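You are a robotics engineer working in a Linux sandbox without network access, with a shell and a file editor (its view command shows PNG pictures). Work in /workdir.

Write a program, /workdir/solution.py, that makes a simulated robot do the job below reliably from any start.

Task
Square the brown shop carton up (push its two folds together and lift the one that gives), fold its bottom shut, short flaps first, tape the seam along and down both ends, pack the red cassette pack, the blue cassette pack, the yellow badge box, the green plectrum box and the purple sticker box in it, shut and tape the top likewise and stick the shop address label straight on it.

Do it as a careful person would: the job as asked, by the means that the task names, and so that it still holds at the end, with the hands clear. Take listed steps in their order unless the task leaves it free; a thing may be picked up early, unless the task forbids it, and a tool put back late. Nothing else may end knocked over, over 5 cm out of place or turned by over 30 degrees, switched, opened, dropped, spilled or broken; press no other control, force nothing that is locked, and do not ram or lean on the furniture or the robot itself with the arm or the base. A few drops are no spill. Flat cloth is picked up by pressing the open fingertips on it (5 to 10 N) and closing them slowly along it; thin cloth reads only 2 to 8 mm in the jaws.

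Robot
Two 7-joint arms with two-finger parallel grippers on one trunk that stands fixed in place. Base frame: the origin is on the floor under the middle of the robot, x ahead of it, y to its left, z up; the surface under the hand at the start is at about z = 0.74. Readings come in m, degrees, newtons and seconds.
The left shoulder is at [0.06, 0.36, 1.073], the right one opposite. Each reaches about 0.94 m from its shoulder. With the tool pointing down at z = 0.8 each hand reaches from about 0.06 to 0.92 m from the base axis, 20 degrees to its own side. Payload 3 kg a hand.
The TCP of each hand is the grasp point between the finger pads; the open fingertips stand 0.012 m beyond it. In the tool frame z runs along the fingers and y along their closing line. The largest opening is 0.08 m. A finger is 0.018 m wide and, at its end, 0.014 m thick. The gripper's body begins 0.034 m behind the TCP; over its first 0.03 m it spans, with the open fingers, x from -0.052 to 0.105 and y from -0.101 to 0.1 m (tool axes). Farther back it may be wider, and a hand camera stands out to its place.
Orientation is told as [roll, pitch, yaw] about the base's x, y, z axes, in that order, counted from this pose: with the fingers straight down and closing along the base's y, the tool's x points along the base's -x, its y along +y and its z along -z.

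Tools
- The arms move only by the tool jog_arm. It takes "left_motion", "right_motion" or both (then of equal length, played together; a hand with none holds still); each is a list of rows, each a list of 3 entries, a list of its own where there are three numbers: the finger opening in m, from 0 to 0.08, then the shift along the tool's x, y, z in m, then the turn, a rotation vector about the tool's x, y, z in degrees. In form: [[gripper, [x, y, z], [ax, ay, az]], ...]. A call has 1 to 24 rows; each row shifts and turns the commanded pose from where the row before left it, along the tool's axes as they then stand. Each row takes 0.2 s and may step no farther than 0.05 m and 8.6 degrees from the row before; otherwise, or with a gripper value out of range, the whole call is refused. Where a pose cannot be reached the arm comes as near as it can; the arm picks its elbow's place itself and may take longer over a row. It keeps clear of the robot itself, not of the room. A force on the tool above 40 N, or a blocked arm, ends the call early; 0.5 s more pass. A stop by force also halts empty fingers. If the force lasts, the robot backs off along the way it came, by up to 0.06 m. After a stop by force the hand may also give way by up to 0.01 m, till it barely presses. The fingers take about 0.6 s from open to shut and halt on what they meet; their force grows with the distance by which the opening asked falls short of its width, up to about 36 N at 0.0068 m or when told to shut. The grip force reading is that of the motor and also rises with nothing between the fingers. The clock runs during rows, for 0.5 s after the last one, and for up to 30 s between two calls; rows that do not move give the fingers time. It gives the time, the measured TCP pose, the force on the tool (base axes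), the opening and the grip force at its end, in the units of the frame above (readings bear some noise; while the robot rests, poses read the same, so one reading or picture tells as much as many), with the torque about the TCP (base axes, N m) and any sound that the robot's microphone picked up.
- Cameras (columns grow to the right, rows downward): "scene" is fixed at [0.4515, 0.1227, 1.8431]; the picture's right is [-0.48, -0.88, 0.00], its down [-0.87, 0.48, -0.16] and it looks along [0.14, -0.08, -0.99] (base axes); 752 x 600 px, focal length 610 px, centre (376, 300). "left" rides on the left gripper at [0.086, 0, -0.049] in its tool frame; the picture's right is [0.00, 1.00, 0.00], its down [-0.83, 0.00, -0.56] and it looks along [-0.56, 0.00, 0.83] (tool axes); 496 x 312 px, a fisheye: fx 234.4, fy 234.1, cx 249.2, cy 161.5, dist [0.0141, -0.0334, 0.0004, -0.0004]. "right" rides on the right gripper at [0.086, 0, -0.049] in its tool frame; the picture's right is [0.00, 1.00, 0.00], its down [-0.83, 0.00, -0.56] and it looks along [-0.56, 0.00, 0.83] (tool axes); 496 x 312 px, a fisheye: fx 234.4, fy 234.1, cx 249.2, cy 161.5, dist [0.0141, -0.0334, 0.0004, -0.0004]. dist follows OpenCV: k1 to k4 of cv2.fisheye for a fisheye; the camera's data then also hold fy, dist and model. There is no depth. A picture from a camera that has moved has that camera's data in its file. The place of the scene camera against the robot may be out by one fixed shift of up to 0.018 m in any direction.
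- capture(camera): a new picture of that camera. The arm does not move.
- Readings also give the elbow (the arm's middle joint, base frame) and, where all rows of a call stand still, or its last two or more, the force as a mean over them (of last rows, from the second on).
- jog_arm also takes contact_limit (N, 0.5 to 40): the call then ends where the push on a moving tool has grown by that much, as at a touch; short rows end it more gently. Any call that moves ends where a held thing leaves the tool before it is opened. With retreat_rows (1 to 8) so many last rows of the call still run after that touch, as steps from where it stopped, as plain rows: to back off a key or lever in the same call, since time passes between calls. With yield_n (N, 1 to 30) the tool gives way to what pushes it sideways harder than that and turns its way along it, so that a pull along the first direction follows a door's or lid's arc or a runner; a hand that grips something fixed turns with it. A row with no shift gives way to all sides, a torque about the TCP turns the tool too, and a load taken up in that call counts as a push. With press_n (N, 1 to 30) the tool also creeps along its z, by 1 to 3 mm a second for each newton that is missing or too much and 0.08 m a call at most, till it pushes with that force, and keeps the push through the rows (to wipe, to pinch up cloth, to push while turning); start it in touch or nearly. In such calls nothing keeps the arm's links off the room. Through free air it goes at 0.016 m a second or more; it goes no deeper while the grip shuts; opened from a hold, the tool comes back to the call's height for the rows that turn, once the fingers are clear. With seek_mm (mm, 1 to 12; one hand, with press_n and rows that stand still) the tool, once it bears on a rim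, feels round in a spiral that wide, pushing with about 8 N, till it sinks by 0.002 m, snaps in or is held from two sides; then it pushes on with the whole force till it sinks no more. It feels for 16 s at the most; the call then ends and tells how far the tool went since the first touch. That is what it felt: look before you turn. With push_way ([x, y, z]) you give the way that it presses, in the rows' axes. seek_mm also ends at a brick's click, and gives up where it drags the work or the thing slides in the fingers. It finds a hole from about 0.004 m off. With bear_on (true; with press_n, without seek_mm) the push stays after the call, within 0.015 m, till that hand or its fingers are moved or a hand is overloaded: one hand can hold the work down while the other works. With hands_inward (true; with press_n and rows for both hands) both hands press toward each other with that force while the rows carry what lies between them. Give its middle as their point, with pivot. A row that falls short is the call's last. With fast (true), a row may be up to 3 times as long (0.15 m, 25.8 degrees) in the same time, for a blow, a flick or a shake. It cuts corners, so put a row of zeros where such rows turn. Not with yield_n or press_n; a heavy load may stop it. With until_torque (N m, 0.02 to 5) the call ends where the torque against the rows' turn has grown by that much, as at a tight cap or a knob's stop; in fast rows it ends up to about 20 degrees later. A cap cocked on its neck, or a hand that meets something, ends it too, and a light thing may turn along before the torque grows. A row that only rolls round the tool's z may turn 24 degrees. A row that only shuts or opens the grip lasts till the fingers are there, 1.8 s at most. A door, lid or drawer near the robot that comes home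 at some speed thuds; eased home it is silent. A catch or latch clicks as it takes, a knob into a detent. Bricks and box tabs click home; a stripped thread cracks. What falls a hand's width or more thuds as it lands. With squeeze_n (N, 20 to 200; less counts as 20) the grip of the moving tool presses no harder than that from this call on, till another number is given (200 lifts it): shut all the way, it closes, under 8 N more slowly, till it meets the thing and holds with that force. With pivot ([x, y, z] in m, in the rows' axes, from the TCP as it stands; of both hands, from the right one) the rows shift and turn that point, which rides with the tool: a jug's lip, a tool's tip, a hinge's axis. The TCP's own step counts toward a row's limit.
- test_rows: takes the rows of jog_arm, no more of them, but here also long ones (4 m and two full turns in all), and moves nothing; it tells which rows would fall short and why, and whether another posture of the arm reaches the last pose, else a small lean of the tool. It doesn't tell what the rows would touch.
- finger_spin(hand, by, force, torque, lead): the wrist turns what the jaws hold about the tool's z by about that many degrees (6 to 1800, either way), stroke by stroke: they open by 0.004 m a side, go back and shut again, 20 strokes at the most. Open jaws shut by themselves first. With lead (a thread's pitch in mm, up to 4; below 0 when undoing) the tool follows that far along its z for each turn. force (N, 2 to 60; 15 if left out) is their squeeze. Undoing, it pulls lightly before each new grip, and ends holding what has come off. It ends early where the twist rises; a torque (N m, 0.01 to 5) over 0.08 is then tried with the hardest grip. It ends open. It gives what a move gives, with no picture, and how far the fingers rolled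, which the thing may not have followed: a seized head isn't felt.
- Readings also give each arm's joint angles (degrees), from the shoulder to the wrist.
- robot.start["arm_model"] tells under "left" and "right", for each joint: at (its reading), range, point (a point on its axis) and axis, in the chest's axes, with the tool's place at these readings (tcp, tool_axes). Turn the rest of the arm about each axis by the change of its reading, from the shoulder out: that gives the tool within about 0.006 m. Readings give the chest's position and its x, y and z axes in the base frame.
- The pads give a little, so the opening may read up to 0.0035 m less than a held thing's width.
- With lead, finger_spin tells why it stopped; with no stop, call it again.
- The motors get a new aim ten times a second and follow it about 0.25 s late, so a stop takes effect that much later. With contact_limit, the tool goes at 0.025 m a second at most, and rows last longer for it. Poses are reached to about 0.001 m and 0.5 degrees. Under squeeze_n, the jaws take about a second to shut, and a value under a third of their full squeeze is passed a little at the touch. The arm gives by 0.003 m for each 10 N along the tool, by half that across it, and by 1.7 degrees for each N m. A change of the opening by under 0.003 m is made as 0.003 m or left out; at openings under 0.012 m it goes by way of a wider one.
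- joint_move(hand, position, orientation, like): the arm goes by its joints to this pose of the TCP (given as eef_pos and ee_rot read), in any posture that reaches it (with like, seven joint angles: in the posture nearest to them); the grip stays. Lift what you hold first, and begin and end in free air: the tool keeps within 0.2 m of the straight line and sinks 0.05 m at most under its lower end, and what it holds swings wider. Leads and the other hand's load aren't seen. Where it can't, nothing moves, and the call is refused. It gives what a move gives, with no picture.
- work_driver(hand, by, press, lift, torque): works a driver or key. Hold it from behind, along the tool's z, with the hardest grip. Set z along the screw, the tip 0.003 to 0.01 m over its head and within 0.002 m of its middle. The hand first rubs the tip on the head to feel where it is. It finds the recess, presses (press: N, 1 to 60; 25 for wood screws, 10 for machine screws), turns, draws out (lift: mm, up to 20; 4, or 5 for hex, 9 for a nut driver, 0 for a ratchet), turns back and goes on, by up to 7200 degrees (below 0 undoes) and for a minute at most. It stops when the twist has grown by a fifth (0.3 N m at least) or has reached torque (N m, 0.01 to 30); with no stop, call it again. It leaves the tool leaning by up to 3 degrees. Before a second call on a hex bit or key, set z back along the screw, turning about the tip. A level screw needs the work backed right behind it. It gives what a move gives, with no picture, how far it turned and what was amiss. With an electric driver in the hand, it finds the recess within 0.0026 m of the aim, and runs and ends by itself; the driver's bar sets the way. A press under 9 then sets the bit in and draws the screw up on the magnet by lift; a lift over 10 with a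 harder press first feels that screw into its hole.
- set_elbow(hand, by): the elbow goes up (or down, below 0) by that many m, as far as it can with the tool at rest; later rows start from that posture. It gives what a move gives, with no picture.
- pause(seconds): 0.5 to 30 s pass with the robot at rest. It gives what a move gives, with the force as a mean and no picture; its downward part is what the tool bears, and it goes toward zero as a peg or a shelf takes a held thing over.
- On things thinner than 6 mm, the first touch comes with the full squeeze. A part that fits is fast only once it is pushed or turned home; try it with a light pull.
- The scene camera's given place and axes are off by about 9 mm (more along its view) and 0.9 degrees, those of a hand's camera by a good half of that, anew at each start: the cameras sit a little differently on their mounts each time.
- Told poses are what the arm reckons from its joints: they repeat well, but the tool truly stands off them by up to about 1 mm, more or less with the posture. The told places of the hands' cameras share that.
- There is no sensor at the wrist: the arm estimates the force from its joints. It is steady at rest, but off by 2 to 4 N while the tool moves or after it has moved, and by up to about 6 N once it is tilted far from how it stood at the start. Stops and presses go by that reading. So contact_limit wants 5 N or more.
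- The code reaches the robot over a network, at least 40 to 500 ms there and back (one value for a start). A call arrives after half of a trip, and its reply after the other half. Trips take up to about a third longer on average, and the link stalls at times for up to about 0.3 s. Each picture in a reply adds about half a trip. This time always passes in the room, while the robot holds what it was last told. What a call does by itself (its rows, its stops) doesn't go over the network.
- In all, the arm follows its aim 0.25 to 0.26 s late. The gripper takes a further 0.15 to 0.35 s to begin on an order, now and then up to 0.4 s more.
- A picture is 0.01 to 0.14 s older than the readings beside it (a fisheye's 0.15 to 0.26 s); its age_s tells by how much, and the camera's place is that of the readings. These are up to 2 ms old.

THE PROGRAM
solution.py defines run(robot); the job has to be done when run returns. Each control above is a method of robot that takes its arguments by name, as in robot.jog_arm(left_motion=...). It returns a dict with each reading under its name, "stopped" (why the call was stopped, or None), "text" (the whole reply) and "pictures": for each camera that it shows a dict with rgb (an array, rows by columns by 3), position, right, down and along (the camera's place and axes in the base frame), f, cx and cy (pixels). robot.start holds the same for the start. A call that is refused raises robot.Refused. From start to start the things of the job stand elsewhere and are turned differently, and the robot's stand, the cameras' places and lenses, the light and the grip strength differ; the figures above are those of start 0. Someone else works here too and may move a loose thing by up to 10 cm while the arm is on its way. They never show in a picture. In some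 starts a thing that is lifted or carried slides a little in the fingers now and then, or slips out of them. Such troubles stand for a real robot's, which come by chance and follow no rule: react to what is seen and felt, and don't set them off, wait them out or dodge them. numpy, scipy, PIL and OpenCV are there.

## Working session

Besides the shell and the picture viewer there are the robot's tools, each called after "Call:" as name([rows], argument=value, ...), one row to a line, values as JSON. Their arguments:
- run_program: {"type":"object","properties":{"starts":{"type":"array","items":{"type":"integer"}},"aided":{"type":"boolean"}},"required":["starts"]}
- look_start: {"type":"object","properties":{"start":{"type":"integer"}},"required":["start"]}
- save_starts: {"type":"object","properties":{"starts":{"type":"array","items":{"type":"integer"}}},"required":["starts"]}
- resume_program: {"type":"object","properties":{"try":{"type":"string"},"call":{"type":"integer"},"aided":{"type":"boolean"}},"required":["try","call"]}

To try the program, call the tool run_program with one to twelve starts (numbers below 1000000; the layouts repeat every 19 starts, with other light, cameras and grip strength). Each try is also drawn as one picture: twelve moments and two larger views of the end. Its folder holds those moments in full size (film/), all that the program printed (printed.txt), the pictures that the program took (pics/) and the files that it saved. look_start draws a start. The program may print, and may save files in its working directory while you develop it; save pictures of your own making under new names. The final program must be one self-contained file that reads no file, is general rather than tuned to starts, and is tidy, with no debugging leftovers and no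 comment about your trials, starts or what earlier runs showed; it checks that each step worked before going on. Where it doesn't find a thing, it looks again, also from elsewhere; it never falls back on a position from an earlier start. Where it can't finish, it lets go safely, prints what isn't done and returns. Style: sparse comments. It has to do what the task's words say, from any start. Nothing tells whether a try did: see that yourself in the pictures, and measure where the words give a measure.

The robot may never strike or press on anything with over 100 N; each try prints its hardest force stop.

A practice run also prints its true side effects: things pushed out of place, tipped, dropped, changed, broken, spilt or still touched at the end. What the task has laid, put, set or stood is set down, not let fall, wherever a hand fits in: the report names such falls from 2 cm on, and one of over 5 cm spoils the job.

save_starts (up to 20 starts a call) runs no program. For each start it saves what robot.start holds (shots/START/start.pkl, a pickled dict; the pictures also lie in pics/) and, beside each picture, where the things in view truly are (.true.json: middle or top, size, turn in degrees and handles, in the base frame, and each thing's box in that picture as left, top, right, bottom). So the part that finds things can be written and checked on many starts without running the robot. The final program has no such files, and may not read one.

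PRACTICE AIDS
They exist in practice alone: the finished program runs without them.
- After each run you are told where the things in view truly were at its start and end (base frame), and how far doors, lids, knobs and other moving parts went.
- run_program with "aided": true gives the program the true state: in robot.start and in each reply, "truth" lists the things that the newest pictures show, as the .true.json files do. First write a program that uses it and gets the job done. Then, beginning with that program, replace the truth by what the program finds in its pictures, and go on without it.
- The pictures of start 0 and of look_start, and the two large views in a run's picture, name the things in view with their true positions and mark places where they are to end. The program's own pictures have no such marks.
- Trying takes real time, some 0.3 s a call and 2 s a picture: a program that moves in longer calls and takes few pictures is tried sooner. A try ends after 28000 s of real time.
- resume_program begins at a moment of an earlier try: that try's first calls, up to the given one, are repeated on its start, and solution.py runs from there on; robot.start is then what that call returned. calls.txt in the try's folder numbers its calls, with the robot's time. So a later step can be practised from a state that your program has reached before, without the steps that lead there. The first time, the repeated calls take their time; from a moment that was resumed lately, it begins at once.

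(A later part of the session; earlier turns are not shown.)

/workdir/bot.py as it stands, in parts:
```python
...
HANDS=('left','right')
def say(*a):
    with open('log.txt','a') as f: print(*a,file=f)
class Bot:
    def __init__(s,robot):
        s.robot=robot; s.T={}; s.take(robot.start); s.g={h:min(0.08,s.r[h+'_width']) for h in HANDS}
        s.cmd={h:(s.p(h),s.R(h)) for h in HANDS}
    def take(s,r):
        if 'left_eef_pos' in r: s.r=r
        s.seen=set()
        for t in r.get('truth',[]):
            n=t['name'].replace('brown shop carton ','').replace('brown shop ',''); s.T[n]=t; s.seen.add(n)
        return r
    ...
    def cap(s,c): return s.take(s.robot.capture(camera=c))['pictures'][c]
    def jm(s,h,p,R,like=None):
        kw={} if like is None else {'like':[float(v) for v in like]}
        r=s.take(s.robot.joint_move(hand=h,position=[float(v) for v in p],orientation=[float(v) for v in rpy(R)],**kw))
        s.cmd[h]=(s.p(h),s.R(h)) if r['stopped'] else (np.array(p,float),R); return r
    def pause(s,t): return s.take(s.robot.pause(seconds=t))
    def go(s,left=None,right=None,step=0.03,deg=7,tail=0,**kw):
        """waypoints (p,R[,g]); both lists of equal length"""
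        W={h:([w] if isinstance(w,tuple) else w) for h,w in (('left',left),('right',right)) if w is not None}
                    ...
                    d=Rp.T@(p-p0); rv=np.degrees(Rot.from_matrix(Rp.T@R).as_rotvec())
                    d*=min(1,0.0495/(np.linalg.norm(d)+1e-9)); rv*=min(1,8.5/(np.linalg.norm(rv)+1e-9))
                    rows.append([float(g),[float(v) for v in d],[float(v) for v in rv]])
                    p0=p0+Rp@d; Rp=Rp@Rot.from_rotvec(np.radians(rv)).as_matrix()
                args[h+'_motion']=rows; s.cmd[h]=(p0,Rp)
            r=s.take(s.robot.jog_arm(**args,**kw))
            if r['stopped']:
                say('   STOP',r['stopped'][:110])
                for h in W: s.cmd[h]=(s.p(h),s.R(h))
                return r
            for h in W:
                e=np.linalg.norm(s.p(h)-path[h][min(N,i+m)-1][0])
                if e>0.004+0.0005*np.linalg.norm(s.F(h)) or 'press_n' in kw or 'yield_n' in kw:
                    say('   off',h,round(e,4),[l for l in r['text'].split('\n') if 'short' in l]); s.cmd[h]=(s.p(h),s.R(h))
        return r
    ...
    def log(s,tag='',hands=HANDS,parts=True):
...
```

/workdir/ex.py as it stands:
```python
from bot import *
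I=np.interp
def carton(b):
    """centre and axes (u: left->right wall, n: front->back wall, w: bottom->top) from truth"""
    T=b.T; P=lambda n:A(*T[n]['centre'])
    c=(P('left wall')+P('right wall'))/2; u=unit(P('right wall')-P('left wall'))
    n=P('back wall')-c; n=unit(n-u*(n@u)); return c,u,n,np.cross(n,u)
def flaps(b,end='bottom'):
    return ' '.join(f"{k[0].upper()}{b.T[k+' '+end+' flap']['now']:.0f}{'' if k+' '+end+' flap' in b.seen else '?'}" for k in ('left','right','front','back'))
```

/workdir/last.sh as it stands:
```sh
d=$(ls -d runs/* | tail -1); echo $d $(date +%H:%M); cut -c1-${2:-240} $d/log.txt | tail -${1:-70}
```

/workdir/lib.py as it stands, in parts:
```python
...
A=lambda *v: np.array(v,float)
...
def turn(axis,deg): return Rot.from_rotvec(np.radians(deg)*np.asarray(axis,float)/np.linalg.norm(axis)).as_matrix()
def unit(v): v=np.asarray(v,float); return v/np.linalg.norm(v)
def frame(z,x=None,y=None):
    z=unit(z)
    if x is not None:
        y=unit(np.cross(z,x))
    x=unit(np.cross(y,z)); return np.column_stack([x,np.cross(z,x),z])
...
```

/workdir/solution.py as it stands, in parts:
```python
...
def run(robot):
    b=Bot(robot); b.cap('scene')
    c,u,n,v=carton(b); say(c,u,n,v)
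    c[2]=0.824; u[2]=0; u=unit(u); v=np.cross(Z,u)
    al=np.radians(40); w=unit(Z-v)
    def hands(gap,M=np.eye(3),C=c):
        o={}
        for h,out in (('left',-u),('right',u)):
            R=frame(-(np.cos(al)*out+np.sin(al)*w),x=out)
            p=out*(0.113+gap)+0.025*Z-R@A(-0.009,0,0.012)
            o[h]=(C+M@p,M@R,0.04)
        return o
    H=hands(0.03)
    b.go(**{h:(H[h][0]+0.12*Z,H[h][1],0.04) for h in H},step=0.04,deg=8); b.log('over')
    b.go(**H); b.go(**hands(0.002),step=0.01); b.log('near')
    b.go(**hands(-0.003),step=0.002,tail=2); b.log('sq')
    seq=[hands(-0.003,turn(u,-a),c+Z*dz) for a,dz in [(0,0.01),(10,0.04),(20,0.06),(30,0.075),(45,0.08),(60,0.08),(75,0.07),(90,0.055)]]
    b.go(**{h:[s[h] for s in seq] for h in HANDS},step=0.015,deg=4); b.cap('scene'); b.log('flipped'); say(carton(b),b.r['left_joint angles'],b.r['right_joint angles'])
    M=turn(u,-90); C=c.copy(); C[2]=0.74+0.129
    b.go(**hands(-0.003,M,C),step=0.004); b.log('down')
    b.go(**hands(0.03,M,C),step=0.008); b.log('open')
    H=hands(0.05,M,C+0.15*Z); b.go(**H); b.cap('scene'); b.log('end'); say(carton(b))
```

```bash
cd /workdir; python - <<'E'
import pickle,json
for k in (17,3):
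    s=pickle.load(open(f'shots/{k}/start.pkl','rb'))
    print([x for x in s.keys()])
    for h in ('left','right'):
        m=s['arm_model'][h]
        if k==17: print(h,json.dumps(m))
    print(s['chest position'],s['chest axes'])
print(s['text'][:1500])
E
grep -n "joint" runs/019_start17/calls.txt | head
```

```text
['stopped', 'text', 'time', 'left_eef_pos', 'left_ee_rot', 'left_force', 'left_wrist_torque', 'left_width', 'left_grip_force', 'left_joint angles', 'left_elbow', 'right_eef_pos', 'right_ee_rot', 'right_force', 'right_wrist_torque', 'right_width', 'right_grip_force', 'right_joint angles', 'right_elbow', 'chest position', 'chest axes', 'pictures', 'arm_model']
left {"at": [4.38, -27.46, 4.41, 149.34, 2.38, 58.08, 7.02], "range": [[-164.0, 164.0], [-99.0, 99.0], [-164.0, 164.0], [6.0, 174.0], [-164.0, 164.0], [-33.0, 179.0], [-209.0, 119.0]], "point": [[0.06, 0.36, 0.0], [0.06, 0.36, 0.0], [-0.0853, 0.3711, 0.2804], [-0.013, 0.3592, 0.3183], [0.3533, 0.3106, 0.1852], [0.3533, 0.3106, 0.1852], [0.4406, 0.2998, 0.0782]], "axis": [[0.0, 0.0, -1.0], [0.0763, 0.9971, 0.0], [0.4598, -0.0352, -0.8873], [0.1442, 0.9889, 0.0355], [-0.8423, 0.1038, 0.5289], [0.1225, 0.9925, 0.0002], [0.0001, -0.0002, 1.0]], "slides": [false, false, false, false, false, false, false], "tcp": [0.4406, 0.2999, -0.0218], "tool_axes": [[-1.0, 0.0003, 0.0001], [0.0003, 1.0, 0.0002], [-0.0001, 0.0002, -1.0]]}
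right {"at": [29.91, 4.72, 4.34, 113.2, -0.42, 62.11, 34.42], "range": [[-164.0, 164.0], [-99.0, 99.0], [-164.0, 164.0], [6.0, 174.0], [-164.0, 164.0], [-33.0, 179.0], [-209.0, 119.0]], "point": [[0.06, -0.36, 0.0], [0.06, -0.36, 0.0], [0.0825, -0.347, 0.3149], [0.1505, -0.3008, 0.3082], [0.4626, -0.0876, 0.2014], [0.4626, -0.0876, 0.2014], [0.5352, -0.0379, 0.0944]], "axis": [[0.0, 0.0, 1.0], [-0.4987, 0.8668, 0.0], [0.0713, 0.041, 0.9966], [-0.5625, 0.8268, 0.0062], [0.729, 0.4996, -0.468], [-0.5653, 0.8249, -0.0002], [-0.0001, -0.0003, -1.0]], "slides": [false, false, false, false, false, false, false], "tcp": [0.5352, -0.0379, -0.0056], "tool_axes": [[-1.0, -0.0001, 0.0001], [-0.0001, 1.0, -0.0003], [-0.0001, -0.0003, -1.0]]}
[-0.0, -0.0001, 1.0732] [[1.0, 0.0004, 0.0], [-0.0004, 1.0, 0.0], [0.0, 0.0, 1.0]]
['stopped', 'text', 'time', 'left_eef_pos', 'left_ee_rot', 'left_force', 'left_wrist_torque', 'left_width', 'left_grip_force', 'left_joint angles', 'left_elbow', 'right_eef_pos', 'right_ee_rot', 'right_force', 'right_wrist_torque', 'right_width', 'right_grip_force', 'right_joint angles', 'right_elbow', 'chest position', 'chest axes', 'pictures', 'arm_model']
[-0.0, -0.0002, 1.0729] [[1.0, 0.0004, 0.0], [-0.0004, 1.0, 0.0], [0.0, 0.0, 1.0]]
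time: 0.0
left_eef_pos: [0.5976, 0.2402, 1.0591]
left_ee_rot: [0.0, 0.0, 0.0]
left_force: [0.0, 0.0, 0.0]
left_wrist_torque: [0.0, 0.0, 0.0]
left_width: 0.0801
left_grip_force: 0.1
left_joint angles: [8.1, 1.2, 4.5, 118.9, -0.1, 59.9, 12.6]
left_elbow: [0.1471, 0.341, 1.3869]
right_eef_pos: [0.4988, -0.2271, 1.0651]
right_ee_rot: [0.0, 0.0, 0.1]
right_force: [0.0, 0.0, 0.0]
right_wrist_torque: [0.0, 0.0, 0.0]
right_width: 0.0801
right_grip_force: 0.1
right_joint angles: [8.5, -15.0, 7.9, 135.9, 2.4, 59.0, 14.9]
right_elbow: [0.056, -0.3489, 1.3989]
chest position: [-0.0, -0.0002, 1.0729]
chest axes: [[1.0, 0.0004, 0.0], [-0.0004, 1.0, 0.0], [0.0, 0.0, 1.0]]
```

```bash
cd /workdir; cat > kin.py <<'E'
from lib import *
def rod(a,t):
    K=np.array([[0,-a[2],a[1]],[a[2],0,-a[0]],[-a[1],a[0],0]]); return np.eye(3)+np.sin(t)*K+(1-np.cos(t))*K@K
class Arm:
    def __init__(s,start,h):
        m=start['arm_model'][h]; C=np.array(start['chest axes']).T; o=np.array(start['chest position'])
        s.q0=np.radians(m['at']); s.lim=np.radians(m['range']); s.pt=np.array(m['point'])@C.T+o
        s.ax=np.array([unit(a) for a in m['axis']])@C.T; s.tcp=C@m['tcp']+o; s.R=C@np.array(m['tool_axes']).T; s.h=h
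    def fk(s,q):
        M=np.eye(3); t=np.zeros(3); P=[];Ax=[]
        for i in range(7):
            p=M@s.pt[i]+t; a=M@s.ax[i]; P.append(p); Ax.append(a)
            Q=rod(a,q[i]-s.q0[i]); M=Q@M; t=Q@(t-p)+p
        return M@s.tcp+t,M@s.R,np.array(P),np.array(Ax)
    def ik(s,p,R,q,n=40,push=0.0,pref=None):
        q=np.array(q,float); mid=s.lim.mean(1); half=(s.lim[:,1]-s.lim[:,0])/2
        for it in range(n):
            t,M,P,Ax=s.fk(q); e=np.r_[p-t,0.3*Rot.from_matrix(R@M.T).as_rotvec()]; err=np.linalg.norm(e)
            if err<3e-4 and (not push or it>n-8): break
            J=np.vstack([np.cross(Ax,t-P).T,0.3*Ax.T]); Ji=J.T@np.linalg.inv(J@J.T+1e-4*np.eye(6))
            dq=Ji@e
            if push and it<n-10:
                g=-((q-mid)/half)**7/half*push
                if pref is not None: g=g+0.1*(pref-q)
                dq+=(np.eye(7)-Ji@J)@g
            q=np.clip(q+dq*min(1,0.4/np.abs(dq).max()),*s.lim.T)
        return q,err
    def margin(s,q): return np.degrees(np.minimum(q-s.lim[:,0],s.lim[:,1]-q))
    def track(s,poses,q=None,push=0.3):
        q=s.q0 if q is None else q; out=[]; p0,R0=s.fk(q)[:2]
        for w in poses:
            rv=Rot.from_matrix(R0.T@w[1]).as_rotvec(); n=int(max(np.linalg.norm(w[0]-p0)/0.06,np.linalg.norm(rv)/0.25))+1
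            for i in range(1,n+1):
                q,e=s.ik(p0+(w[0]-p0)*i/n,R0@Rot.from_rotvec(rv*i/n).as_matrix(),q,n=24,push=push)
            p0,R0=w[:2]; out.append((q,e))
        return out
    def show(s,poses,q=None):
        for q,e in s.track(poses,q):
            m=s.margin(q); print(s.h,np.degrees(q).round().astype(int),'err %.0f'%(e*1000),'margin j%d %.0f'%(m.argmin()+1,m.min()),'elbow',s.fk(q)[2][3].round(2))
        return q
def arms(k=17):
    s=pickle.load(open(f'/workdir/shots/{k}/start.pkl','rb')); return {h:Arm(s,h) for h in ('left','right')}
E
python - <<'E'
from kin import *
AR=arms()
print(AR['left'].fk(np.radians([-45.2, 41.8, 69.0, 131.8, 28.4, 36.9, -83.6]))[0])
for cx,cy in [(0.465,-0.075),(0.42,0.0),(0.65,-0.1)]:
  c=A(cx,cy,0.824);u=-Y;v=X
  for al,w0 in [(40,45),(40,20),(40,0)]:
    print(cx,cy,al,w0)
    a=np.radians(al); w=turn(u,w0)@Z
    for h,out in (('left',-u),('right',u)):
        R=frame(-(np.cos(a)*out+np.sin(a)*w),x=out); p=out*0.113+0.025*Z-R@A(-0.009,0,0.012)
        o=AR[h].track([(c+p+0.12*Z,R),(c+p,R)]+[(c+0.06*Z+turn(u,-x)@p,turn(u,-x)@R) for x in (45,90)])
        print('  ',h,[ (int(e*1000),int(AR[h].margin(q).argmin()+1),int(AR[h].margin(q).min())) for q,e in o],AR[h].fk(o[1][0])[2][3].round(2),AR[h].fk(o[3][0])[2][3].round(2))
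E
```

```text
[0.4982081  0.05301438 0.91238018]
0.465 -0.075 40 45
   left [(39, 6, 0), (90, 6, 0), (0, 4, 29), (0, 1, 27)] [0.34 0.52 1.11] [0.31 0.5  1.23]
   right [(0, 4, 10), (0, 6, 5), (0, 4, 22), (0, 2, 41)] [ 0.22 -0.63  1.16] [ 0.24 -0.59  1.22]
0.465 -0.075 40 20
   left [(0, 4, 29), (0, 4, 29), (0, 4, 44), (0, 2, 52)] [0.12 0.16 1.32] [0.27 0.18 1.25]
   right [(0, 4, 17), (0, 4, 22), (0, 4, 39), (0, 2, 53)] [ 0.17 -0.25  1.36] [ 0.3  -0.23  1.25]
0.465 -0.075 40 0
   left [(0, 4, 31), (0, 4, 35), (0, 4, 51), (0, 2, 53)] [0.19 0.24 1.35] [0.31 0.24 1.24]
   right [(0, 4, 24), (0, 4, 27), (0, 4, 47), (0, 2, 53)] [ 0.2  -0.31  1.36] [ 0.33 -0.3   1.24]
0.42 0.0 40 45
   left [(21, 6, 0), (72, 6, 0), (0, 4, 17), (0, 4, 36)] [0.28 0.6  1.1 ] [0.26 0.52 1.28]
   right [(139, 6, 0), (74, 6, 0), (0, 4, 16), (0, 4, 37)] [ 0.28 -0.6   1.11] [ 0.26 -0.5   1.29]
0.42 0.0 40 20
   left [(0, 4, 13), (0, 6, 8), (0, 4, 28), (0, 1, 36)] [0.26 0.6  1.16] [0.29 0.54 1.22]
   right [(0, 4, 15), (0, 4, 18), (0, 4, 32), (0, 4, 52)] [ 0.13 -0.23  1.36] [ 0.26 -0.2   1.27]
0.42 0.0 40 0
   left [(0, 4, 18), (0, 4, 23), (0, 4, 40), (0, 2, 55)] [0.16 0.27 1.37] [0.3  0.23 1.25]
   right [(0, 4, 18), (0, 4, 23), (0, 4, 39), (0, 4, 57)] [ 0.17 -0.29  1.37] [ 0.31 -0.26  1.27]
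0.65 -0.1 40 45
   left [(0, 7, 30), (0, 7, 25), (0, 2, 54), (0, 2, 39)] [0.21 0.13 1.25] [0.34 0.22 1.17]
   right [(0, 7, 21), (0, 7, 7), (0, 4, 64), (0, 2, 48)] [ 0.28 -0.33  1.31] [ 0.36 -0.34  1.21]
0.65 -0.1 40 20
   left [(0, 4, 60), (0, 7, 51), (0, 2, 57), (0, 2, 30)] [0.28 0.24 1.28] [0.38 0.29 1.12]
   right [(0, 4, 52), (0, 7, 44), (0, 2, 61), (0, 2, 34)] [ 0.29 -0.34  1.31] [ 0.38 -0.38  1.13]
0.65 -0.1 40 0
   left [(0, 4, 66), (0, 2, 61), (0, 2, 48), (0, 2, 17)] [0.3  0.26 1.27] [0.38 0.31 1.04]
   right [(0, 4, 60), (0, 4, 62), (0, 2, 52), (0, 2, 21)] [ 0.3  -0.35  1.3 ] [ 0.38 -0.4   1.06]
```

```bash
cd /workdir; python - <<'E'
s=open('bot.py').read()
s=s.replace("""                for h in W: s.cmd[h]=(s.p(h),s.R(h))
                return r""","""                for h in W: s.cmd[h]=(s.p(h),s.R(h))
                if 'contact_limit' not in kw and s.strict: s.log('abort'); raise Abort()
                return r""")
s=s.replace("""s.cmd[h]=(s.p(h),s.R(h))
        return r
    def extra""","""s.cmd[h]=(s.p(h),s.R(h))
                    if s.strict and e>0.012 and 'press_n' not in kw: s.log('abort'); say(s.r[h+'_joint angles']); raise Abort()
        return r
    def extra""")
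s=s.replace("class Bot:\n","class Abort(Exception): pass\nclass Bot:\n    strict=True\n")
open('bot.py','w').write(s)
s=open('solution.py').read()
s=s.replace("w=unit(Z-v)","w=turn(u,10)@Z")
open('solution.py','w').write(s)
E
```

```text
(no output)
```

Call:
resume_program(try="015_start17", call=42, aided=true)

```text
start 17: the program ran to its end; ended at 104 s after 12 calls; force stops 0; side effects: none; picture: runs/020_start17/film.png
truly, at the start (base frame, m): brown shop carton middle [0.472, 0.066, 0.742], turned -92.0 degrees; red cassette pack middle [0.381, 0.33, 0.775], turned -93.0 degrees; brown shop carton inside top [0.43, 0.068, 0.823], turned -92.0 degrees; blue cassette pack middle [0.549, 0.438, 0.775], turned 129.0 degrees; yellow badge box middle [0.57, 0.323, 0.757], turned 136.0 degrees; green plectrum box middle [0.79, -0.01, 0.753], turned 125.0 degrees; purple sticker box middle [0.768, -0.171, 0.755], turned -30.0 degrees; shop address label middle [0.677, 0.302, 0.815], turned -74.0 degrees; brown shop carton back top flap middle [0.555, -0.097, 0.751], turned to 0.0 degrees (shut 90.0, open 0.0); brown shop carton back wall middle [0.466, -0.094, 0.751], turned to 178.0 degrees (shut 90.0, open 0.0); brown shop carton right top flap middle [0.55, -0.127, 0.745], turned to -0.0 degrees (shut 90.0, open 0.0); brown shop carton right wall middle [0.465, -0.124, 0.745], turned to 2.0 degrees (shut 90.0, open 0.0); brown shop carton front top flap middle [0.561, 0.063, 0.742], turned to 0.0 degrees (shut 90.0, open 0.0); brown shop carton left top flap middle [0.558, 0.093, 0.748], turned to 0.0 degrees (shut 90.0, open 0.0); brown shop carton left wall middle [0.473, 0.096, 0.748], turned to 2.0 degrees (shut 90.0,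 open 0.0); brown shop carton back bottom flap middle [0.377, -0.09, 0.751], turned to 0.0 degrees (shut 90.0, open 0.0)
truly, at the end (base frame, m): brown shop carton middle [0.452, -0.075, 0.742], turned -91.0 degrees; red cassette pack middle [0.381, 0.33, 0.775], turned -93.0 degrees; blue cassette pack middle [0.549, 0.438, 0.775], turned 129.0 degrees; green plectrum box middle [0.79, -0.01, 0.753], turned 125.0 degrees; purple sticker box middle [0.768, -0.171, 0.755], turned -30.0 degrees; shop address label middle [0.677, 0.302, 0.815], turned -74.0 degrees; brown shop carton right wall middle [0.451, -0.188, 0.824], turned to 89.7 degrees (shut 90.0, open 0.0); brown shop carton left wall middle [0.454, 0.036, 0.824], turned to 89.7 degrees (shut 90.0, open 0.0); brown shop carton left top flap middle [0.539, 0.034, 0.824], turned to 1.2 degrees (shut 90.0, open 0.0); brown shop carton right top flap middle [0.536, -0.189, 0.823], turned to 0.0 degrees (shut 90.0, open 0.0); brown shop carton back wall middle [0.452, -0.076, 0.905], turned to 90.3 degrees (shut 90.0, open 0.0); brown shop carton back top flap middle [0.541, -0.077, 0.905], turned to 0.0 degrees (shut 90.0, open 0.0); brown shop carton right bottom flap middle [0.366, -0.187, 0.823], turned to 0.0 degrees (shut 90.0, open 0.0); brown shop carton left bottom flap middle [0.369, 0.037, 0.824], turned to 0.0 degrees (shut 90.0, open 0.0); brown shop carton back bottom flap middle [0.364, -0.075, 0.905], turned to 0.0 degrees (shut 90.0, open 0.0); brown shop carton front top flap middle [0.541, -0.077, 0.742], turned to 1.0 degrees (shut 90.0, open 0.0)
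truly, parts that move: brown shop carton back top flap turns from 90 (shut) to 0 (open) degrees: 0 at the start, 0 to 0 on the way, 0 at the end; brown shop carton back wall turns from 90 (shut) to 0 (open) degrees: 178 at the start, 88.6 to 178 on the way, 90.3 at the end; brown shop carton right top flap turns from 90 (shut) to 0 (open) degrees: -0 at the start, -0 to -0 on the way, 0 at the end; brown shop carton right wall turns from 90 (shut) to 0 (open) degrees: 2 at the start, 2 to 91.4 on the way, 89.7 at the end; brown shop carton front top flap turns from 90 (shut) to 0 (open) degrees: 0 at the start, 0 to 3.5 on the way, 1 at the end; brown shop carton left top flap turns from 90 (shut) to 0 (open) degrees: 0 at the start, 0 to 1.2 on the way, 1.2 at the end; brown shop carton left wall turns from 90 (shut) to 0 (open) degrees: 2 at the start, 2 to 91.4 on the way, 89.7 at the end; brown shop carton back bottom flap turns from 90 (shut) to 0 (open) degrees: 0 at the start, 0 to 0 on the way, 0 at the end
```

```bash
cd /workdir; ./last.sh 30 300
```

```text
runs/020_start17 22:48
[ 0.465  -0.0755  0.824 ] [-0.0268961  -0.99963823  0.        ] [-4.97895603e-04  1.33962943e-05  9.99999876e-01] [ 9.99638111e-01 -2.68960927e-02  4.98075790e-04]
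88.5 over |L 469,83,970 F-3,0,4 w40 |R 461,-233,970 F1,-0,1 w40 | BB0 BT0 BW89 FB0 FT0 LB0 LT0 LW91 RB0 RT0 RW91
91.1 near |L 467,54,850 F-3,1,2 w40 |R 461,-205,850 F1,-1,0 w40 | BB0 BT0 BW89 FB0 FT0 LB0 LT0 LW91 RB0 RT0 RW91
92.7 sq |L 469,53,850 F-2,9,2 w40 |R 462,-204,850 F1,-10,1 w40 | BB0 BT0 BW89 FB0 FT0 LB0 LT0 LW91 RB0 RT0 RW91
99.3 flipped |L 498,53,881 F0,11,9 w40 |R 489,-204,881 F2,-9,8 w41 | BB0 BT0 BW90 FT1 LB0 LT1 LW90 RB0 RT0 RW90
(array([ 0.454, -0.075,  0.824]), array([-0.0178543, -0.9998406,  0.       ]), array([0., 0., 1.]), array([ 0.9998406, -0.0178543,  0.       ])) [-37.7, 65.7, 58.5, 110.1, 22.0, 70.6, -43.9] [133.7, -50.8, -133.2, 115.5, 27.8, 84.5, -56.3]
100.7 down |L 497,52,870 F-4,11,6 w41 |R 489,-205,872 F2,-10,8 w41 | BB0 BT0 BW90 FT1 LB0 LT1 LW90 RB0 RT0 RW90
102.3 open |L 495,82,869 F-4,0,1 w40 |R 487,-234,869 F1,0,1 w40 | BB0 BT0 BW90 FT1 LB0 LT1 LW90 RB0 RT0 RW90
103.9 end |L 495,101,1019 F-4,0,-0 w40 |R 487,-254,1019 F-0,-1,0 w40 | BB0 BT0 BW90 FT1 LB0 LT1 LW90 RB0 RT0 RW90
(array([ 0.4525, -0.076 ,  0.824 ]), array([-0.01339166, -0.99991033,  0.        ]), array([-6.17161493e-03,  8.26555571e-05,  9.99980952e-01]), array([ 0.99989128, -0.0133914 ,  0.00617217]))
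```

View /workdir/runs/020_start17/film.png

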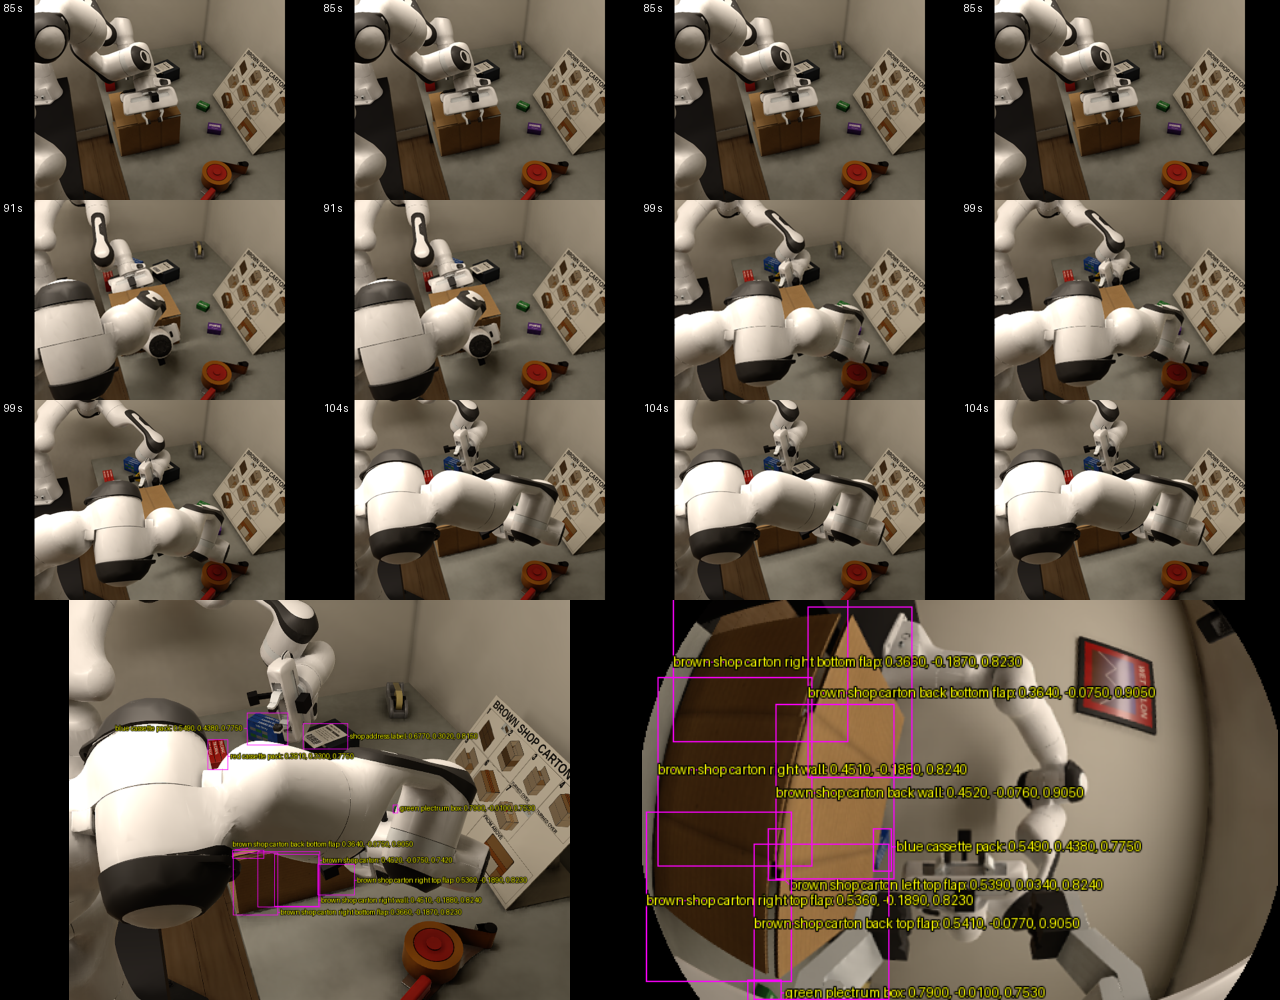

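```bash
cd /workdir; cat >> ex.py <<'E'
TIP=np.array([[x,y,0.012] for x in (-0.009,0.009) for y in (-0.012,0.012)])
def touch(P,R,into):
    """TCP pose that puts the foremost corner of the shut fingers at P"""
    k=np.argmax(TIP@R.T@into); return P-R@TIP[k],R
def pinch(u,P,gap,al=25,side=0.15):
    v=np.cross(Z,u); o={}; a=np.radians(al)
    for h,out in (('left',-u),('right',u)):
        R=frame(-(np.cos(a)*out+np.sin(a)*Z-side*v),x=Z)
        o[h]=touch(P+out*(0.113+gap),R,-out)+(0.0,)
    return o
def both(b,seq,**kw): return b.go(**{h:[s[h] for s in seq] for h in HANDS},**kw)
E
cat > solution.py <<'E'
import sys; sys.path.insert(0,'/workdir')
from ex import *
def run(robot):
    b=Bot(robot); b.cap('scene')
    c,u,n,v=carton(b); say(c,u,n,v)
    c[2]=0.823; u[2]=0; u=unit(u); v=np.cross(Z,u)
    P=c-0.034*v
    H=pinch(u,P+0.2*Z,0.06)
    for h in HANDS: b.jm(h,*H[h][:2]); say(b.r[h+'_joint angles'])
    both(b,[H,pinch(u,P,0.03)]); b.cap('left'); b.cap('right'); both(b,[pinch(u,P,0.002)],step=0.01); b.log('near')
    both(b,[pinch(u,P,-0.003)],step=0.002,tail=2); b.log('sq',parts=False)
    for dz in [0.03,0.06,0.08,0.10,0.12]:
        both(b,[pinch(u,P+dz*Z+0.3*dz*v,-0.003)],step=0.008,tail=2); b.cap('left');b.log(f'up{dz}'); say(np.round(carton(b),2).tolist())
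    P=P+0.036*v; P[2]=0.74+0.128+0.034
    both(b,[pinch(u,P,-0.003)],step=0.005,tail=2); b.log('down'); say(np.round(carton(b),2).tolist())
    both(b,[pinch(u,P,0.03)],step=0.008); b.log('open')
    both(b,[pinch(u,P+0.1*Z,0.12)]); b.cap('left'); b.log('end'); say(np.round(carton(b),3).tolist())
E
```

```text
(no output)
```

Call:
resume_program(try="015_start17", call=42, aided=true)

```text
start 17: the program ran to its end; ended at 114 s after 22 calls; force stops 0; side effects: none; picture: runs/021_start17/film.png
truly, at the start (base frame, m): brown shop carton middle [0.472, 0.066, 0.742], turned -92.0 degrees; red cassette pack middle [0.381, 0.33, 0.775], turned -93.0 degrees; brown shop carton inside top [0.43, 0.068, 0.823], turned -92.0 degrees; blue cassette pack middle [0.549, 0.438, 0.775], turned 129.0 degrees; yellow badge box middle [0.57, 0.323, 0.757], turned 136.0 degrees; green plectrum box middle [0.79, -0.01, 0.753], turned 125.0 degrees; purple sticker box middle [0.768, -0.171, 0.755], turned -30.0 degrees; shop address label middle [0.677, 0.302, 0.815], turned -74.0 degrees; brown shop carton back top flap middle [0.555, -0.097, 0.751], turned to 0.0 degrees (shut 90.0, open 0.0); brown shop carton back wall middle [0.466, -0.094, 0.751], turned to 178.0 degrees (shut 90.0, open 0.0); brown shop carton right top flap middle [0.55, -0.127, 0.745], turned to -0.0 degrees (shut 90.0, open 0.0); brown shop carton right wall middle [0.465, -0.124, 0.745], turned to 2.0 degrees (shut 90.0, open 0.0); brown shop carton front top flap middle [0.561, 0.063, 0.742], turned to 0.0 degrees (shut 90.0, open 0.0); brown shop carton left top flap middle [0.558, 0.093, 0.748], turned to 0.0 degrees (shut 90.0, open 0.0); brown shop carton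 left wall middle [0.473, 0.096, 0.748], turned to 2.0 degrees (shut 90.0, open 0.0); brown shop carton back bottom flap middle [0.377, -0.09, 0.751], turned to 0.0 degrees (shut 90.0, open 0.0)
truly, at the end (base frame, m): red cassette pack middle [0.381, 0.33, 0.775], turned -93.0 degrees; blue cassette pack middle [0.549, 0.438, 0.775], turned 129.0 degrees; yellow badge box middle [0.57, 0.323, 0.757], turned 136.0 degrees; green plectrum box middle [0.79, -0.01, 0.753], turned 125.0 degrees; purple sticker box middle [0.768, -0.171, 0.755], turned -30.0 degrees; shop address label middle [0.677, 0.302, 0.815], turned -74.0 degrees; brown shop carton right wall middle [0.451, -0.192, 0.824], turned to 88.2 degrees (shut 90.0, open 0.0); brown shop carton left wall middle [0.463, 0.032, 0.824], turned to 88.2 degrees (shut 90.0, open 0.0); brown shop carton right top flap middle [0.536, -0.196, 0.823], turned to -0.0 degrees (shut 90.0, open 0.0); brown shop carton left top flap middle [0.547, 0.027, 0.824], turned to 0.2 degrees (shut 90.0, open 0.0); brown shop carton left bottom flap middle [0.378, 0.036, 0.824], turned to 0.0 degrees (shut 90.0, open 0.0); brown shop carton right bottom flap middle [0.366, -0.187, 0.823], turned to -0.0 degrees (shut 90.0, open 0.0); brown shop carton back wall middle [0.457, -0.082, 0.905], turned to 91.8 degrees (shut 90.0, open 0.0); brown shop carton back top flap middle [0.545, -0.087, 0.905], turned to 0.3 degrees (shut 90.0, open 0.0); brown shop carton back bottom flap middle [0.368, -0.078, 0.905], turned to 0.3 degrees (shut 90.0, open 0.0); red tape gun middle [0.621, -0.437, 0.769], turned 29.0 degrees
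truly, parts that move: brown shop carton back top flap turns from 90 (shut) to 0 (open) degrees: 0 at the start, 0 to 0.3 on the way, 0.3 at the end; brown shop carton back wall turns from 90 (shut) to 0 (open) degrees: 178 at the start, 88.6 to 178 on the way, 91.8 at the end; brown shop carton right top flap turns from 90 (shut) to 0 (open) degrees: -0 at the start, -0 to -0 on the way, -0 at the end; brown shop carton right wall turns from 90 (shut) to 0 (open) degrees: 2 at the start, 2 to 91.4 on the way, 88.2 at the end; brown shop carton front top flap turns from 90 (shut) to 0 (open) degrees: 0 at the start, 0 to 0.9 on the way, 0.9 at the end; brown shop carton left top flap turns from 90 (shut) to 0 (open) degrees: 0 at the start, 0 to 0.2 on the way, 0.2 at the end; brown shop carton left wall turns from 90 (shut) to 0 (open) degrees: 2 at the start, 2 to 91.4 on the way, 88.2 at the end; brown shop carton back bottom flap turns from 90 (shut) to 0 (open) degrees: 0 at the start, 0 to 0.3 on the way, 0.3 at the end
```

```bash
cd /workdir; ./last.sh 30 200
```

```text
runs/021_start17 22:50
[ 0.465  -0.0755  0.824 ] [-0.0268961  -0.99963823  0.        ] [-4.97895603e-04  1.33962943e-05  9.99999876e-01] [ 9.99638111e-01 -2.68960927e-02  4.98075790e-04]
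[-43.0, -27.0, 56.8, 154.0, 100.4, 76.3, 47.8]
[4.6, -19.7, -14.3, 158.2, 71.0, 66.9, 45.4]
96.9 near |L 444,56,820 F-4,1,2 w0 |R 437,-206,819 F1,-2,2 w0 | BB0 BT0 BW89 FB0 FT0 LB0 LT0 LW91 RB0 RT0 RW91
98.5 sq |L 445,54,820 F-2,8,4 w0 |R 437,-204,819 F1,-8,2 w0
100.3 up0.03 |L 454,54,849 F-4,8,2 w0 |R 446,-204,850 F-0,-7,1 w0 | BB0 BT0 BW89 FB0 FT0 LB0 LT0 LW91 RB0 RT0 RW91
[[0.47, -0.08, 0.85], [-0.03, -1.0, 0.0], [0.01, 0.0, 1.0], [1.0, -0.03, -0.01]]
102.2 up0.06 |L 462,54,879 F-3,7,0 w0 |R 455,-204,880 F-1,-7,0 w0 | BB0 BT0 BW89 FB0 FT0 LB0 LT0 LW91 RB0 RT0 RW91
[[0.48, -0.08, 0.88], [-0.03, -1.0, 0.0], [0.02, -0.0, 1.0], [1.0, -0.03, -0.02]]
104.0 up0.08 |L 469,53,900 F-3,6,2 w0 |R 461,-204,900 F-1,-8,1 w0 | BB0 BW89 FB0 FT0 LB0 LT0 LW91 RB0 RT0 RW91 in[0.447, -0.076, 0.903] -92.0
[[0.49, -0.08, 0.9], [-0.03, -1.0, 0.0], [0.03, -0.0, 1.0], [1.0, -0.03, -0.03]]
105.7 up0.1 |L 474,53,919 F-2,8,2 w0 |R 467,-205,920 F1,-7,2 w0 | BB0 BW89 FB0 FT0 LB0 LT0 LW91 RB0 RT0 RW91 in[0.453, -0.076, 0.923] -92.0
[[0.5, -0.08, 0.92], [-0.03, -1.0, 0.0], [0.02, 0.0, 1.0], [1.0, -0.03, -0.02]]
107.4 up0.12 |L 480,53,939 F-4,8,2 w0 |R 474,-205,940 F1,-7,2 w0 | BB0 BT0 BW89 FB0 FT0 LB0 LT0 LW91 RB0 RT0 RW91
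[[0.5, -0.08, 0.94], [-0.03, -1.0, 0.0], [0.04, 0.0, 1.0], [1.0, -0.03, -0.04]]
110.4 down |L 481,53,899 F-2,7,3 w0 |R 473,-205,899 F0,-7,1 w0 | BB0 BW89 FB0 FT0 LB0 LT0 LW91 RB0 RT0 RW91 in[0.459, -0.077, 0.903] -92.0
[[0.5, -0.08, 0.9], [-0.03, -1.0, 0.0], [0.04, 0.0, 1.0], [1.0, -0.03, -0.04]]
112.0 open |L 481,84,899 F-3,0,4 w0 |R 472,-234,899 F0,1,1 w0 | BB0 BT0 BW92 FB1 FT1 LB0 LT0 LW88 RB-0 RT-0 RW88
113.6 end |L 483,172,999 F-2,-0,3 w0 |R 470,-325,999 F1,-1,2 w0 | BB0 BT0 BW92 LB0 LT0 LW88 RB-0 RT-0 RW88
[[0.457, -0.08, 0.824], [-0.053, -0.999, 0.0], [0.001, -0.0, 1.0], [0.999, -0.053, -0.001]]
```

```bash
cd /workdir; cat > solution.py <<'E'
import sys; sys.path.insert(0,'/workdir')
from ex import *
def run(robot):
    b=Bot(robot); b.cap('scene')
    c,u,n,v=carton(b); say(c,u,n,v)
    c[2]=0.823; u[2]=0; u=unit(u); v=np.cross(Z,u)
    P=c-0.025*v
    H=pinch(u,P+0.2*Z,0.06)
    for h in HANDS: b.jm(h,*H[h][:2]); say(b.r[h+'_joint angles'])
    both(b,[H,pinch(u,P,0.03)]); b.cap('left'); b.cap('right'); both(b,[pinch(u,P,0.002)],step=0.01); b.log('near')
    both(b,[pinch(u,P,-0.003)],step=0.002,tail=2); b.log('sq',parts=False)
    def held(a,dz,gap=-0.003):
        M=turn(u,-a); t=np.radians(a); C=c.copy(); C[2]=0.74+0.128*np.sin(t)+0.083*np.cos(t)+dz
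        return {h:(C+M@(p-c),M@R,g) for h,(p,R,g) in pinch(u,P,gap).items()}
    for a in range(0,91,15):
        both(b,[held(a,0.02)],step=0.01,deg=4); b.cap('left');b.log(f'a{a}',parts=False); say(np.round(carton(b),2).tolist())
    both(b,[held(90,0.001)],step=0.005,tail=2); b.log('down'); say(np.round(carton(b),2).tolist(),b.r['left_joint angles'],b.r['right_joint angles'])
    both(b,[held(90,0.001,0.03)],step=0.008); b.log('open')
    both(b,[held(90,0.1,0.1)]); b.cap('left'); b.log('end'); say(np.round(carton(b),3).tolist())
E
```

```text
(no output)
```

Call:
resume_program(try="015_start17", call=42, aided=true)

```text
start 17: the program ran to its end; ended at 115 s after 26 calls; force stops 0; side effects: none; picture: runs/022_start17/film.png
truly, at the start (base frame, m): brown shop carton middle [0.472, 0.066, 0.742], turned -92.0 degrees; red cassette pack middle [0.381, 0.33, 0.775], turned -93.0 degrees; brown shop carton inside top [0.43, 0.068, 0.823], turned -92.0 degrees; blue cassette pack middle [0.549, 0.438, 0.775], turned 129.0 degrees; yellow badge box middle [0.57, 0.323, 0.757], turned 136.0 degrees; green plectrum box middle [0.79, -0.01, 0.753], turned 125.0 degrees; purple sticker box middle [0.768, -0.171, 0.755], turned -30.0 degrees; shop address label middle [0.677, 0.302, 0.815], turned -74.0 degrees; brown shop carton back top flap middle [0.555, -0.097, 0.751], turned to 0.0 degrees (shut 90.0, open 0.0); brown shop carton back wall middle [0.466, -0.094, 0.751], turned to 178.0 degrees (shut 90.0, open 0.0); brown shop carton right top flap middle [0.55, -0.127, 0.745], turned to -0.0 degrees (shut 90.0, open 0.0); brown shop carton right wall middle [0.465, -0.124, 0.745], turned to 2.0 degrees (shut 90.0, open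 0.0); brown shop carton front top flap middle [0.561, 0.063, 0.742], turned to 0.0 degrees (shut 90.0, open 0.0); brown shop carton left top flap middle [0.558, 0.093, 0.748], turned to 0.0 degrees (shut 90.0, open 0.0); brown shop carton left wall middle [0.473, 0.096, 0.748], turned to 2.0 degrees (shut 90.0, open 0.0); brown shop carton back bottom flap middle [0.377, -0.09, 0.751], turned to 0.0 degrees (shut 90.0, open 0.0)
truly, at the end (base frame, m): brown shop carton middle [0.385, -0.072, 0.869], turned -92.0 degrees; red cassette pack middle [0.381, 0.33, 0.775], turned -93.0 degrees; blue cassette pack middle [0.549, 0.438, 0.775], turned 129.0 degrees; yellow badge box middle [0.57, 0.323, 0.757], turned 136.0 degrees; green plectrum box middle [0.79, -0.01, 0.753], turned 125.0 degrees; shop address label middle [0.677, 0.302, 0.815], turned -74.0 degrees; brown shop carton left bottom flap middle [0.47, 0.036, 0.954], turned to 0.0 degrees (shut 90.0, open 0.0); brown shop carton right bottom flap middle [0.463, -0.187, 0.954], turned to 0.0 degrees (shut 90.0, open 0.0); brown shop carton left wall middle [0.47, 0.036, 0.869], turned to 88.6 degrees (shut 90.0, open 0.0); brown shop carton right wall middle [0.464, -0.188, 0.869], turned to 88.6 degrees (shut 90.0, open 0.0); brown shop carton left top flap middle [0.47, 0.036, 0.784], turned to 0.0 degrees (shut 90.0, open 0.0); brown shop carton right top flap middle [0.463, -0.187, 0.784], turned to 0.0 degrees (shut 90.0, open 0.0); brown shop carton front bottom flap middle [0.385, -0.072, 0.958], turned to 0.0 degrees (shut 90.0, open 0.0); brown shop carton back bottom flap middle [0.548, -0.08, 0.958], turned to 0.0 degrees (shut 90.0, open 0.0); brown shop carton back wall middle [0.548, -0.08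, 0.869], turned to 91.4 degrees (shut 90.0, open 0.0); red tape gun middle [0.621, -0.437, 0.769], turned 29.0 degrees
truly, parts that move: brown shop carton back top flap turns from 90 (shut) to 0 (open) degrees: 0 at the start, 0 to 0 on the way, 0 at the end; brown shop carton back wall turns from 90 (shut) to 0 (open) degrees: 178 at the start, 88.6 to 178 on the way, 91.4 at the end; brown shop carton right top flap turns from 90 (shut) to 0 (open) degrees: -0 at the start, -0 to -0 on the way, 0 at the end; brown shop carton right wall turns from 90 (shut) to 0 (open) degrees: 2 at the start, 2 to 91.4 on the way, 88.6 at the end; brown shop carton front top flap turns from 90 (shut) to 0 (open) degrees: 0 at the start, 0 to 0.1 on the way, 0.1 at the end; brown shop carton left top flap turns from 90 (shut) to 0 (open) degrees: 0 at the start, 0 to 0 on the way, 0 at the end; brown shop carton left wall turns from 90 (shut) to 0 (open) degrees: 2 at the start, 2 to 91.4 on the way, 88.6 at the end; brown shop carton back bottom flap turns from 90 (shut) to 0 (open) degrees: 0 at the start, 0 to 0 on the way, 0 at the end
```

```bash
cd /workdir; ./last.sh 30 200
```

```text
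runs/022_start17 22:52
[ 0.465  -0.0755  0.824 ] [-0.0268961  -0.99963823  0.        ] [-4.97895603e-04  1.33962943e-05  9.99999876e-01] [ 9.99638111e-01 -2.68960927e-02  4.98075790e-04]
[-42.9, -24.1, 56.6, 152.5, 99.5, 74.3, 47.3]
[12.2, -18.9, -21.4, 156.8, 70.1, 65.0, 46.1]
96.6 near |L 453,56,820 F-2,2,3 w0 |R 446,-206,819 F-0,-2,2 w0 | BB0 BT0 BW89 FB0 FT0 LB0 LT0 LW91 RB0 RT0 RW91
98.2 sq |L 453,54,820 F-2,7,4 w0 |R 446,-204,820 F0,-8,2 w0
99.2 a0 |L 452,54,838 F-3,8,2 w0 |R 446,-204,839 F1,-7,2 w0
[[0.46, -0.08, 0.84], [-0.03, -1.0, 0.01], [-0.0, 0.01, 1.0], [1.0, -0.03, 0.0]]
100.8 a15 |L 454,54,874 F-4,7,2 w0 |R 446,-204,874 F0,-6,0 w0
[[0.47, -0.08, 0.87], [-0.04, -1.0, 0.01], [0.28, -0.0, 0.96], [0.96, -0.04, -0.28]]
102.3 a30 |L 455,54,900 F-4,6,1 w0 |R 447,-204,900 F1,-7,1 w0
[[0.47, -0.08, 0.9], [-0.03, -1.0, 0.0], [0.52, -0.01, 0.85], [0.85, -0.03, -0.52]]
103.8 a45 |L 456,54,917 F-3,8,1 w0 |R 449,-204,918 F-0,-8,1 w0
[[0.47, -0.08, 0.91], [-0.03, -1.0, 0.01], [0.74, -0.01, 0.68], [0.68, -0.02, -0.74]]
105.4 a60 |L 459,53,923 F-3,7,2 w0 |R 452,-205,924 F1,-6,1 w0
[[0.47, -0.08, 0.91], [-0.03, -1.0, 0.0], [0.89, -0.03, 0.45], [0.45, -0.02, -0.89]]
106.9 a75 |L 462,54,919 F-5,7,3 w0 |R 455,-204,919 F1,-7,1 w0
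[[0.46, -0.08, 0.9], [-0.03, -1.0, 0.0], [0.98, -0.03, 0.19], [0.19, -0.01, -0.98]]
110.1 a90 |L 467,54,903 F-3,7,2 w0 |R 459,-204,903 F1,-8,0 w0
[[0.46, -0.08, 0.89], [-0.03, -1.0, 0.01], [1.0, -0.03, -0.07], [-0.07, -0.01, -1.0]]
112.0 down |L 466,53,885 F-5,8,6 w0 |R 459,-205,884 F1,-6,0 w0 | BB0 BW91 FB0 FT0 LB0 LT0 LW89 RB0 RT0 RW89 in[0.467, -0.074, 0.911] -91.0
[[0.47, -0.08, 0.87], [-0.03, -1.0, 0.0], [1.0, -0.03, 0.0], [0.0, -0.0, -1.0]] [47.8, 36.8, -35.7, 123.0, 87.4, 104.4, 117.0] [11.6, 28.7, -16.3, 128.3, 65.4, 98.7, 112.1]
113.6 open |L 466,84,884 F-3,-0,2 w0 |R 458,-234,884 F1,0,2 w0 | BB0 BW91 FB0 FT0 LB0 LT0 LW89 RB0 RT0 RW89 in[0.467, -0.074, 0.911] -92.0
115.0 end |L 469,154,983 F-5,1,1 w0 |R 456,-305,984 F1,0,1 w0 | BB0 BW91 FB0 LB0 LT0 LW89 RB0 RT0 RW89 in[0.467, -0.074, 0.911] -92.0
[[0.467, -0.076, 0.869], [-0.027, -1.0, 0.0], [1.0, -0.027, 0.0], [0.0, -0.0, -1.0]]
```

```bash
cd /workdir
cat > solution.py <<'E'
import sys; sys.path.insert(0,'/workdir')
from ex import *
def run(robot):
    b=Bot(robot)
    Rl=frame(A(0,-0.83,0.56),x=Z)
    b.go(left=(A(0.5,0.2,1.1),frame(A(0,-1,-0.3),x=Z)),right=(A(0.5,-0.2,1.1),rot(0,0,0),0.0),step=0.04)
    b.go(left=(A(0.5,0.2,1.17)-Rl@A(0.086,0,-0.049),Rl),step=0.04)
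    for yaw,g in [(0,0),(90,0),(90,0.08),(-90,0.0)]:
        b.go(right=(A(0.5,-0.08,1.13),rot(0,0,yaw),g),tail=4); b.cap('left'); say(b.p('right').tolist(),b.r['right_ee_rot'])
    b.go(right=(A(0.5,-0.2,1.13),rot(0,0,0),0.0))
    b.go(right=(A(0.5,-0.03,1.17),frame(Y,x=Z),0.0)); b.cap('left'); say(b.p('right').tolist(),b.r['right_ee_rot'])
E
```

```text
(no output)
```

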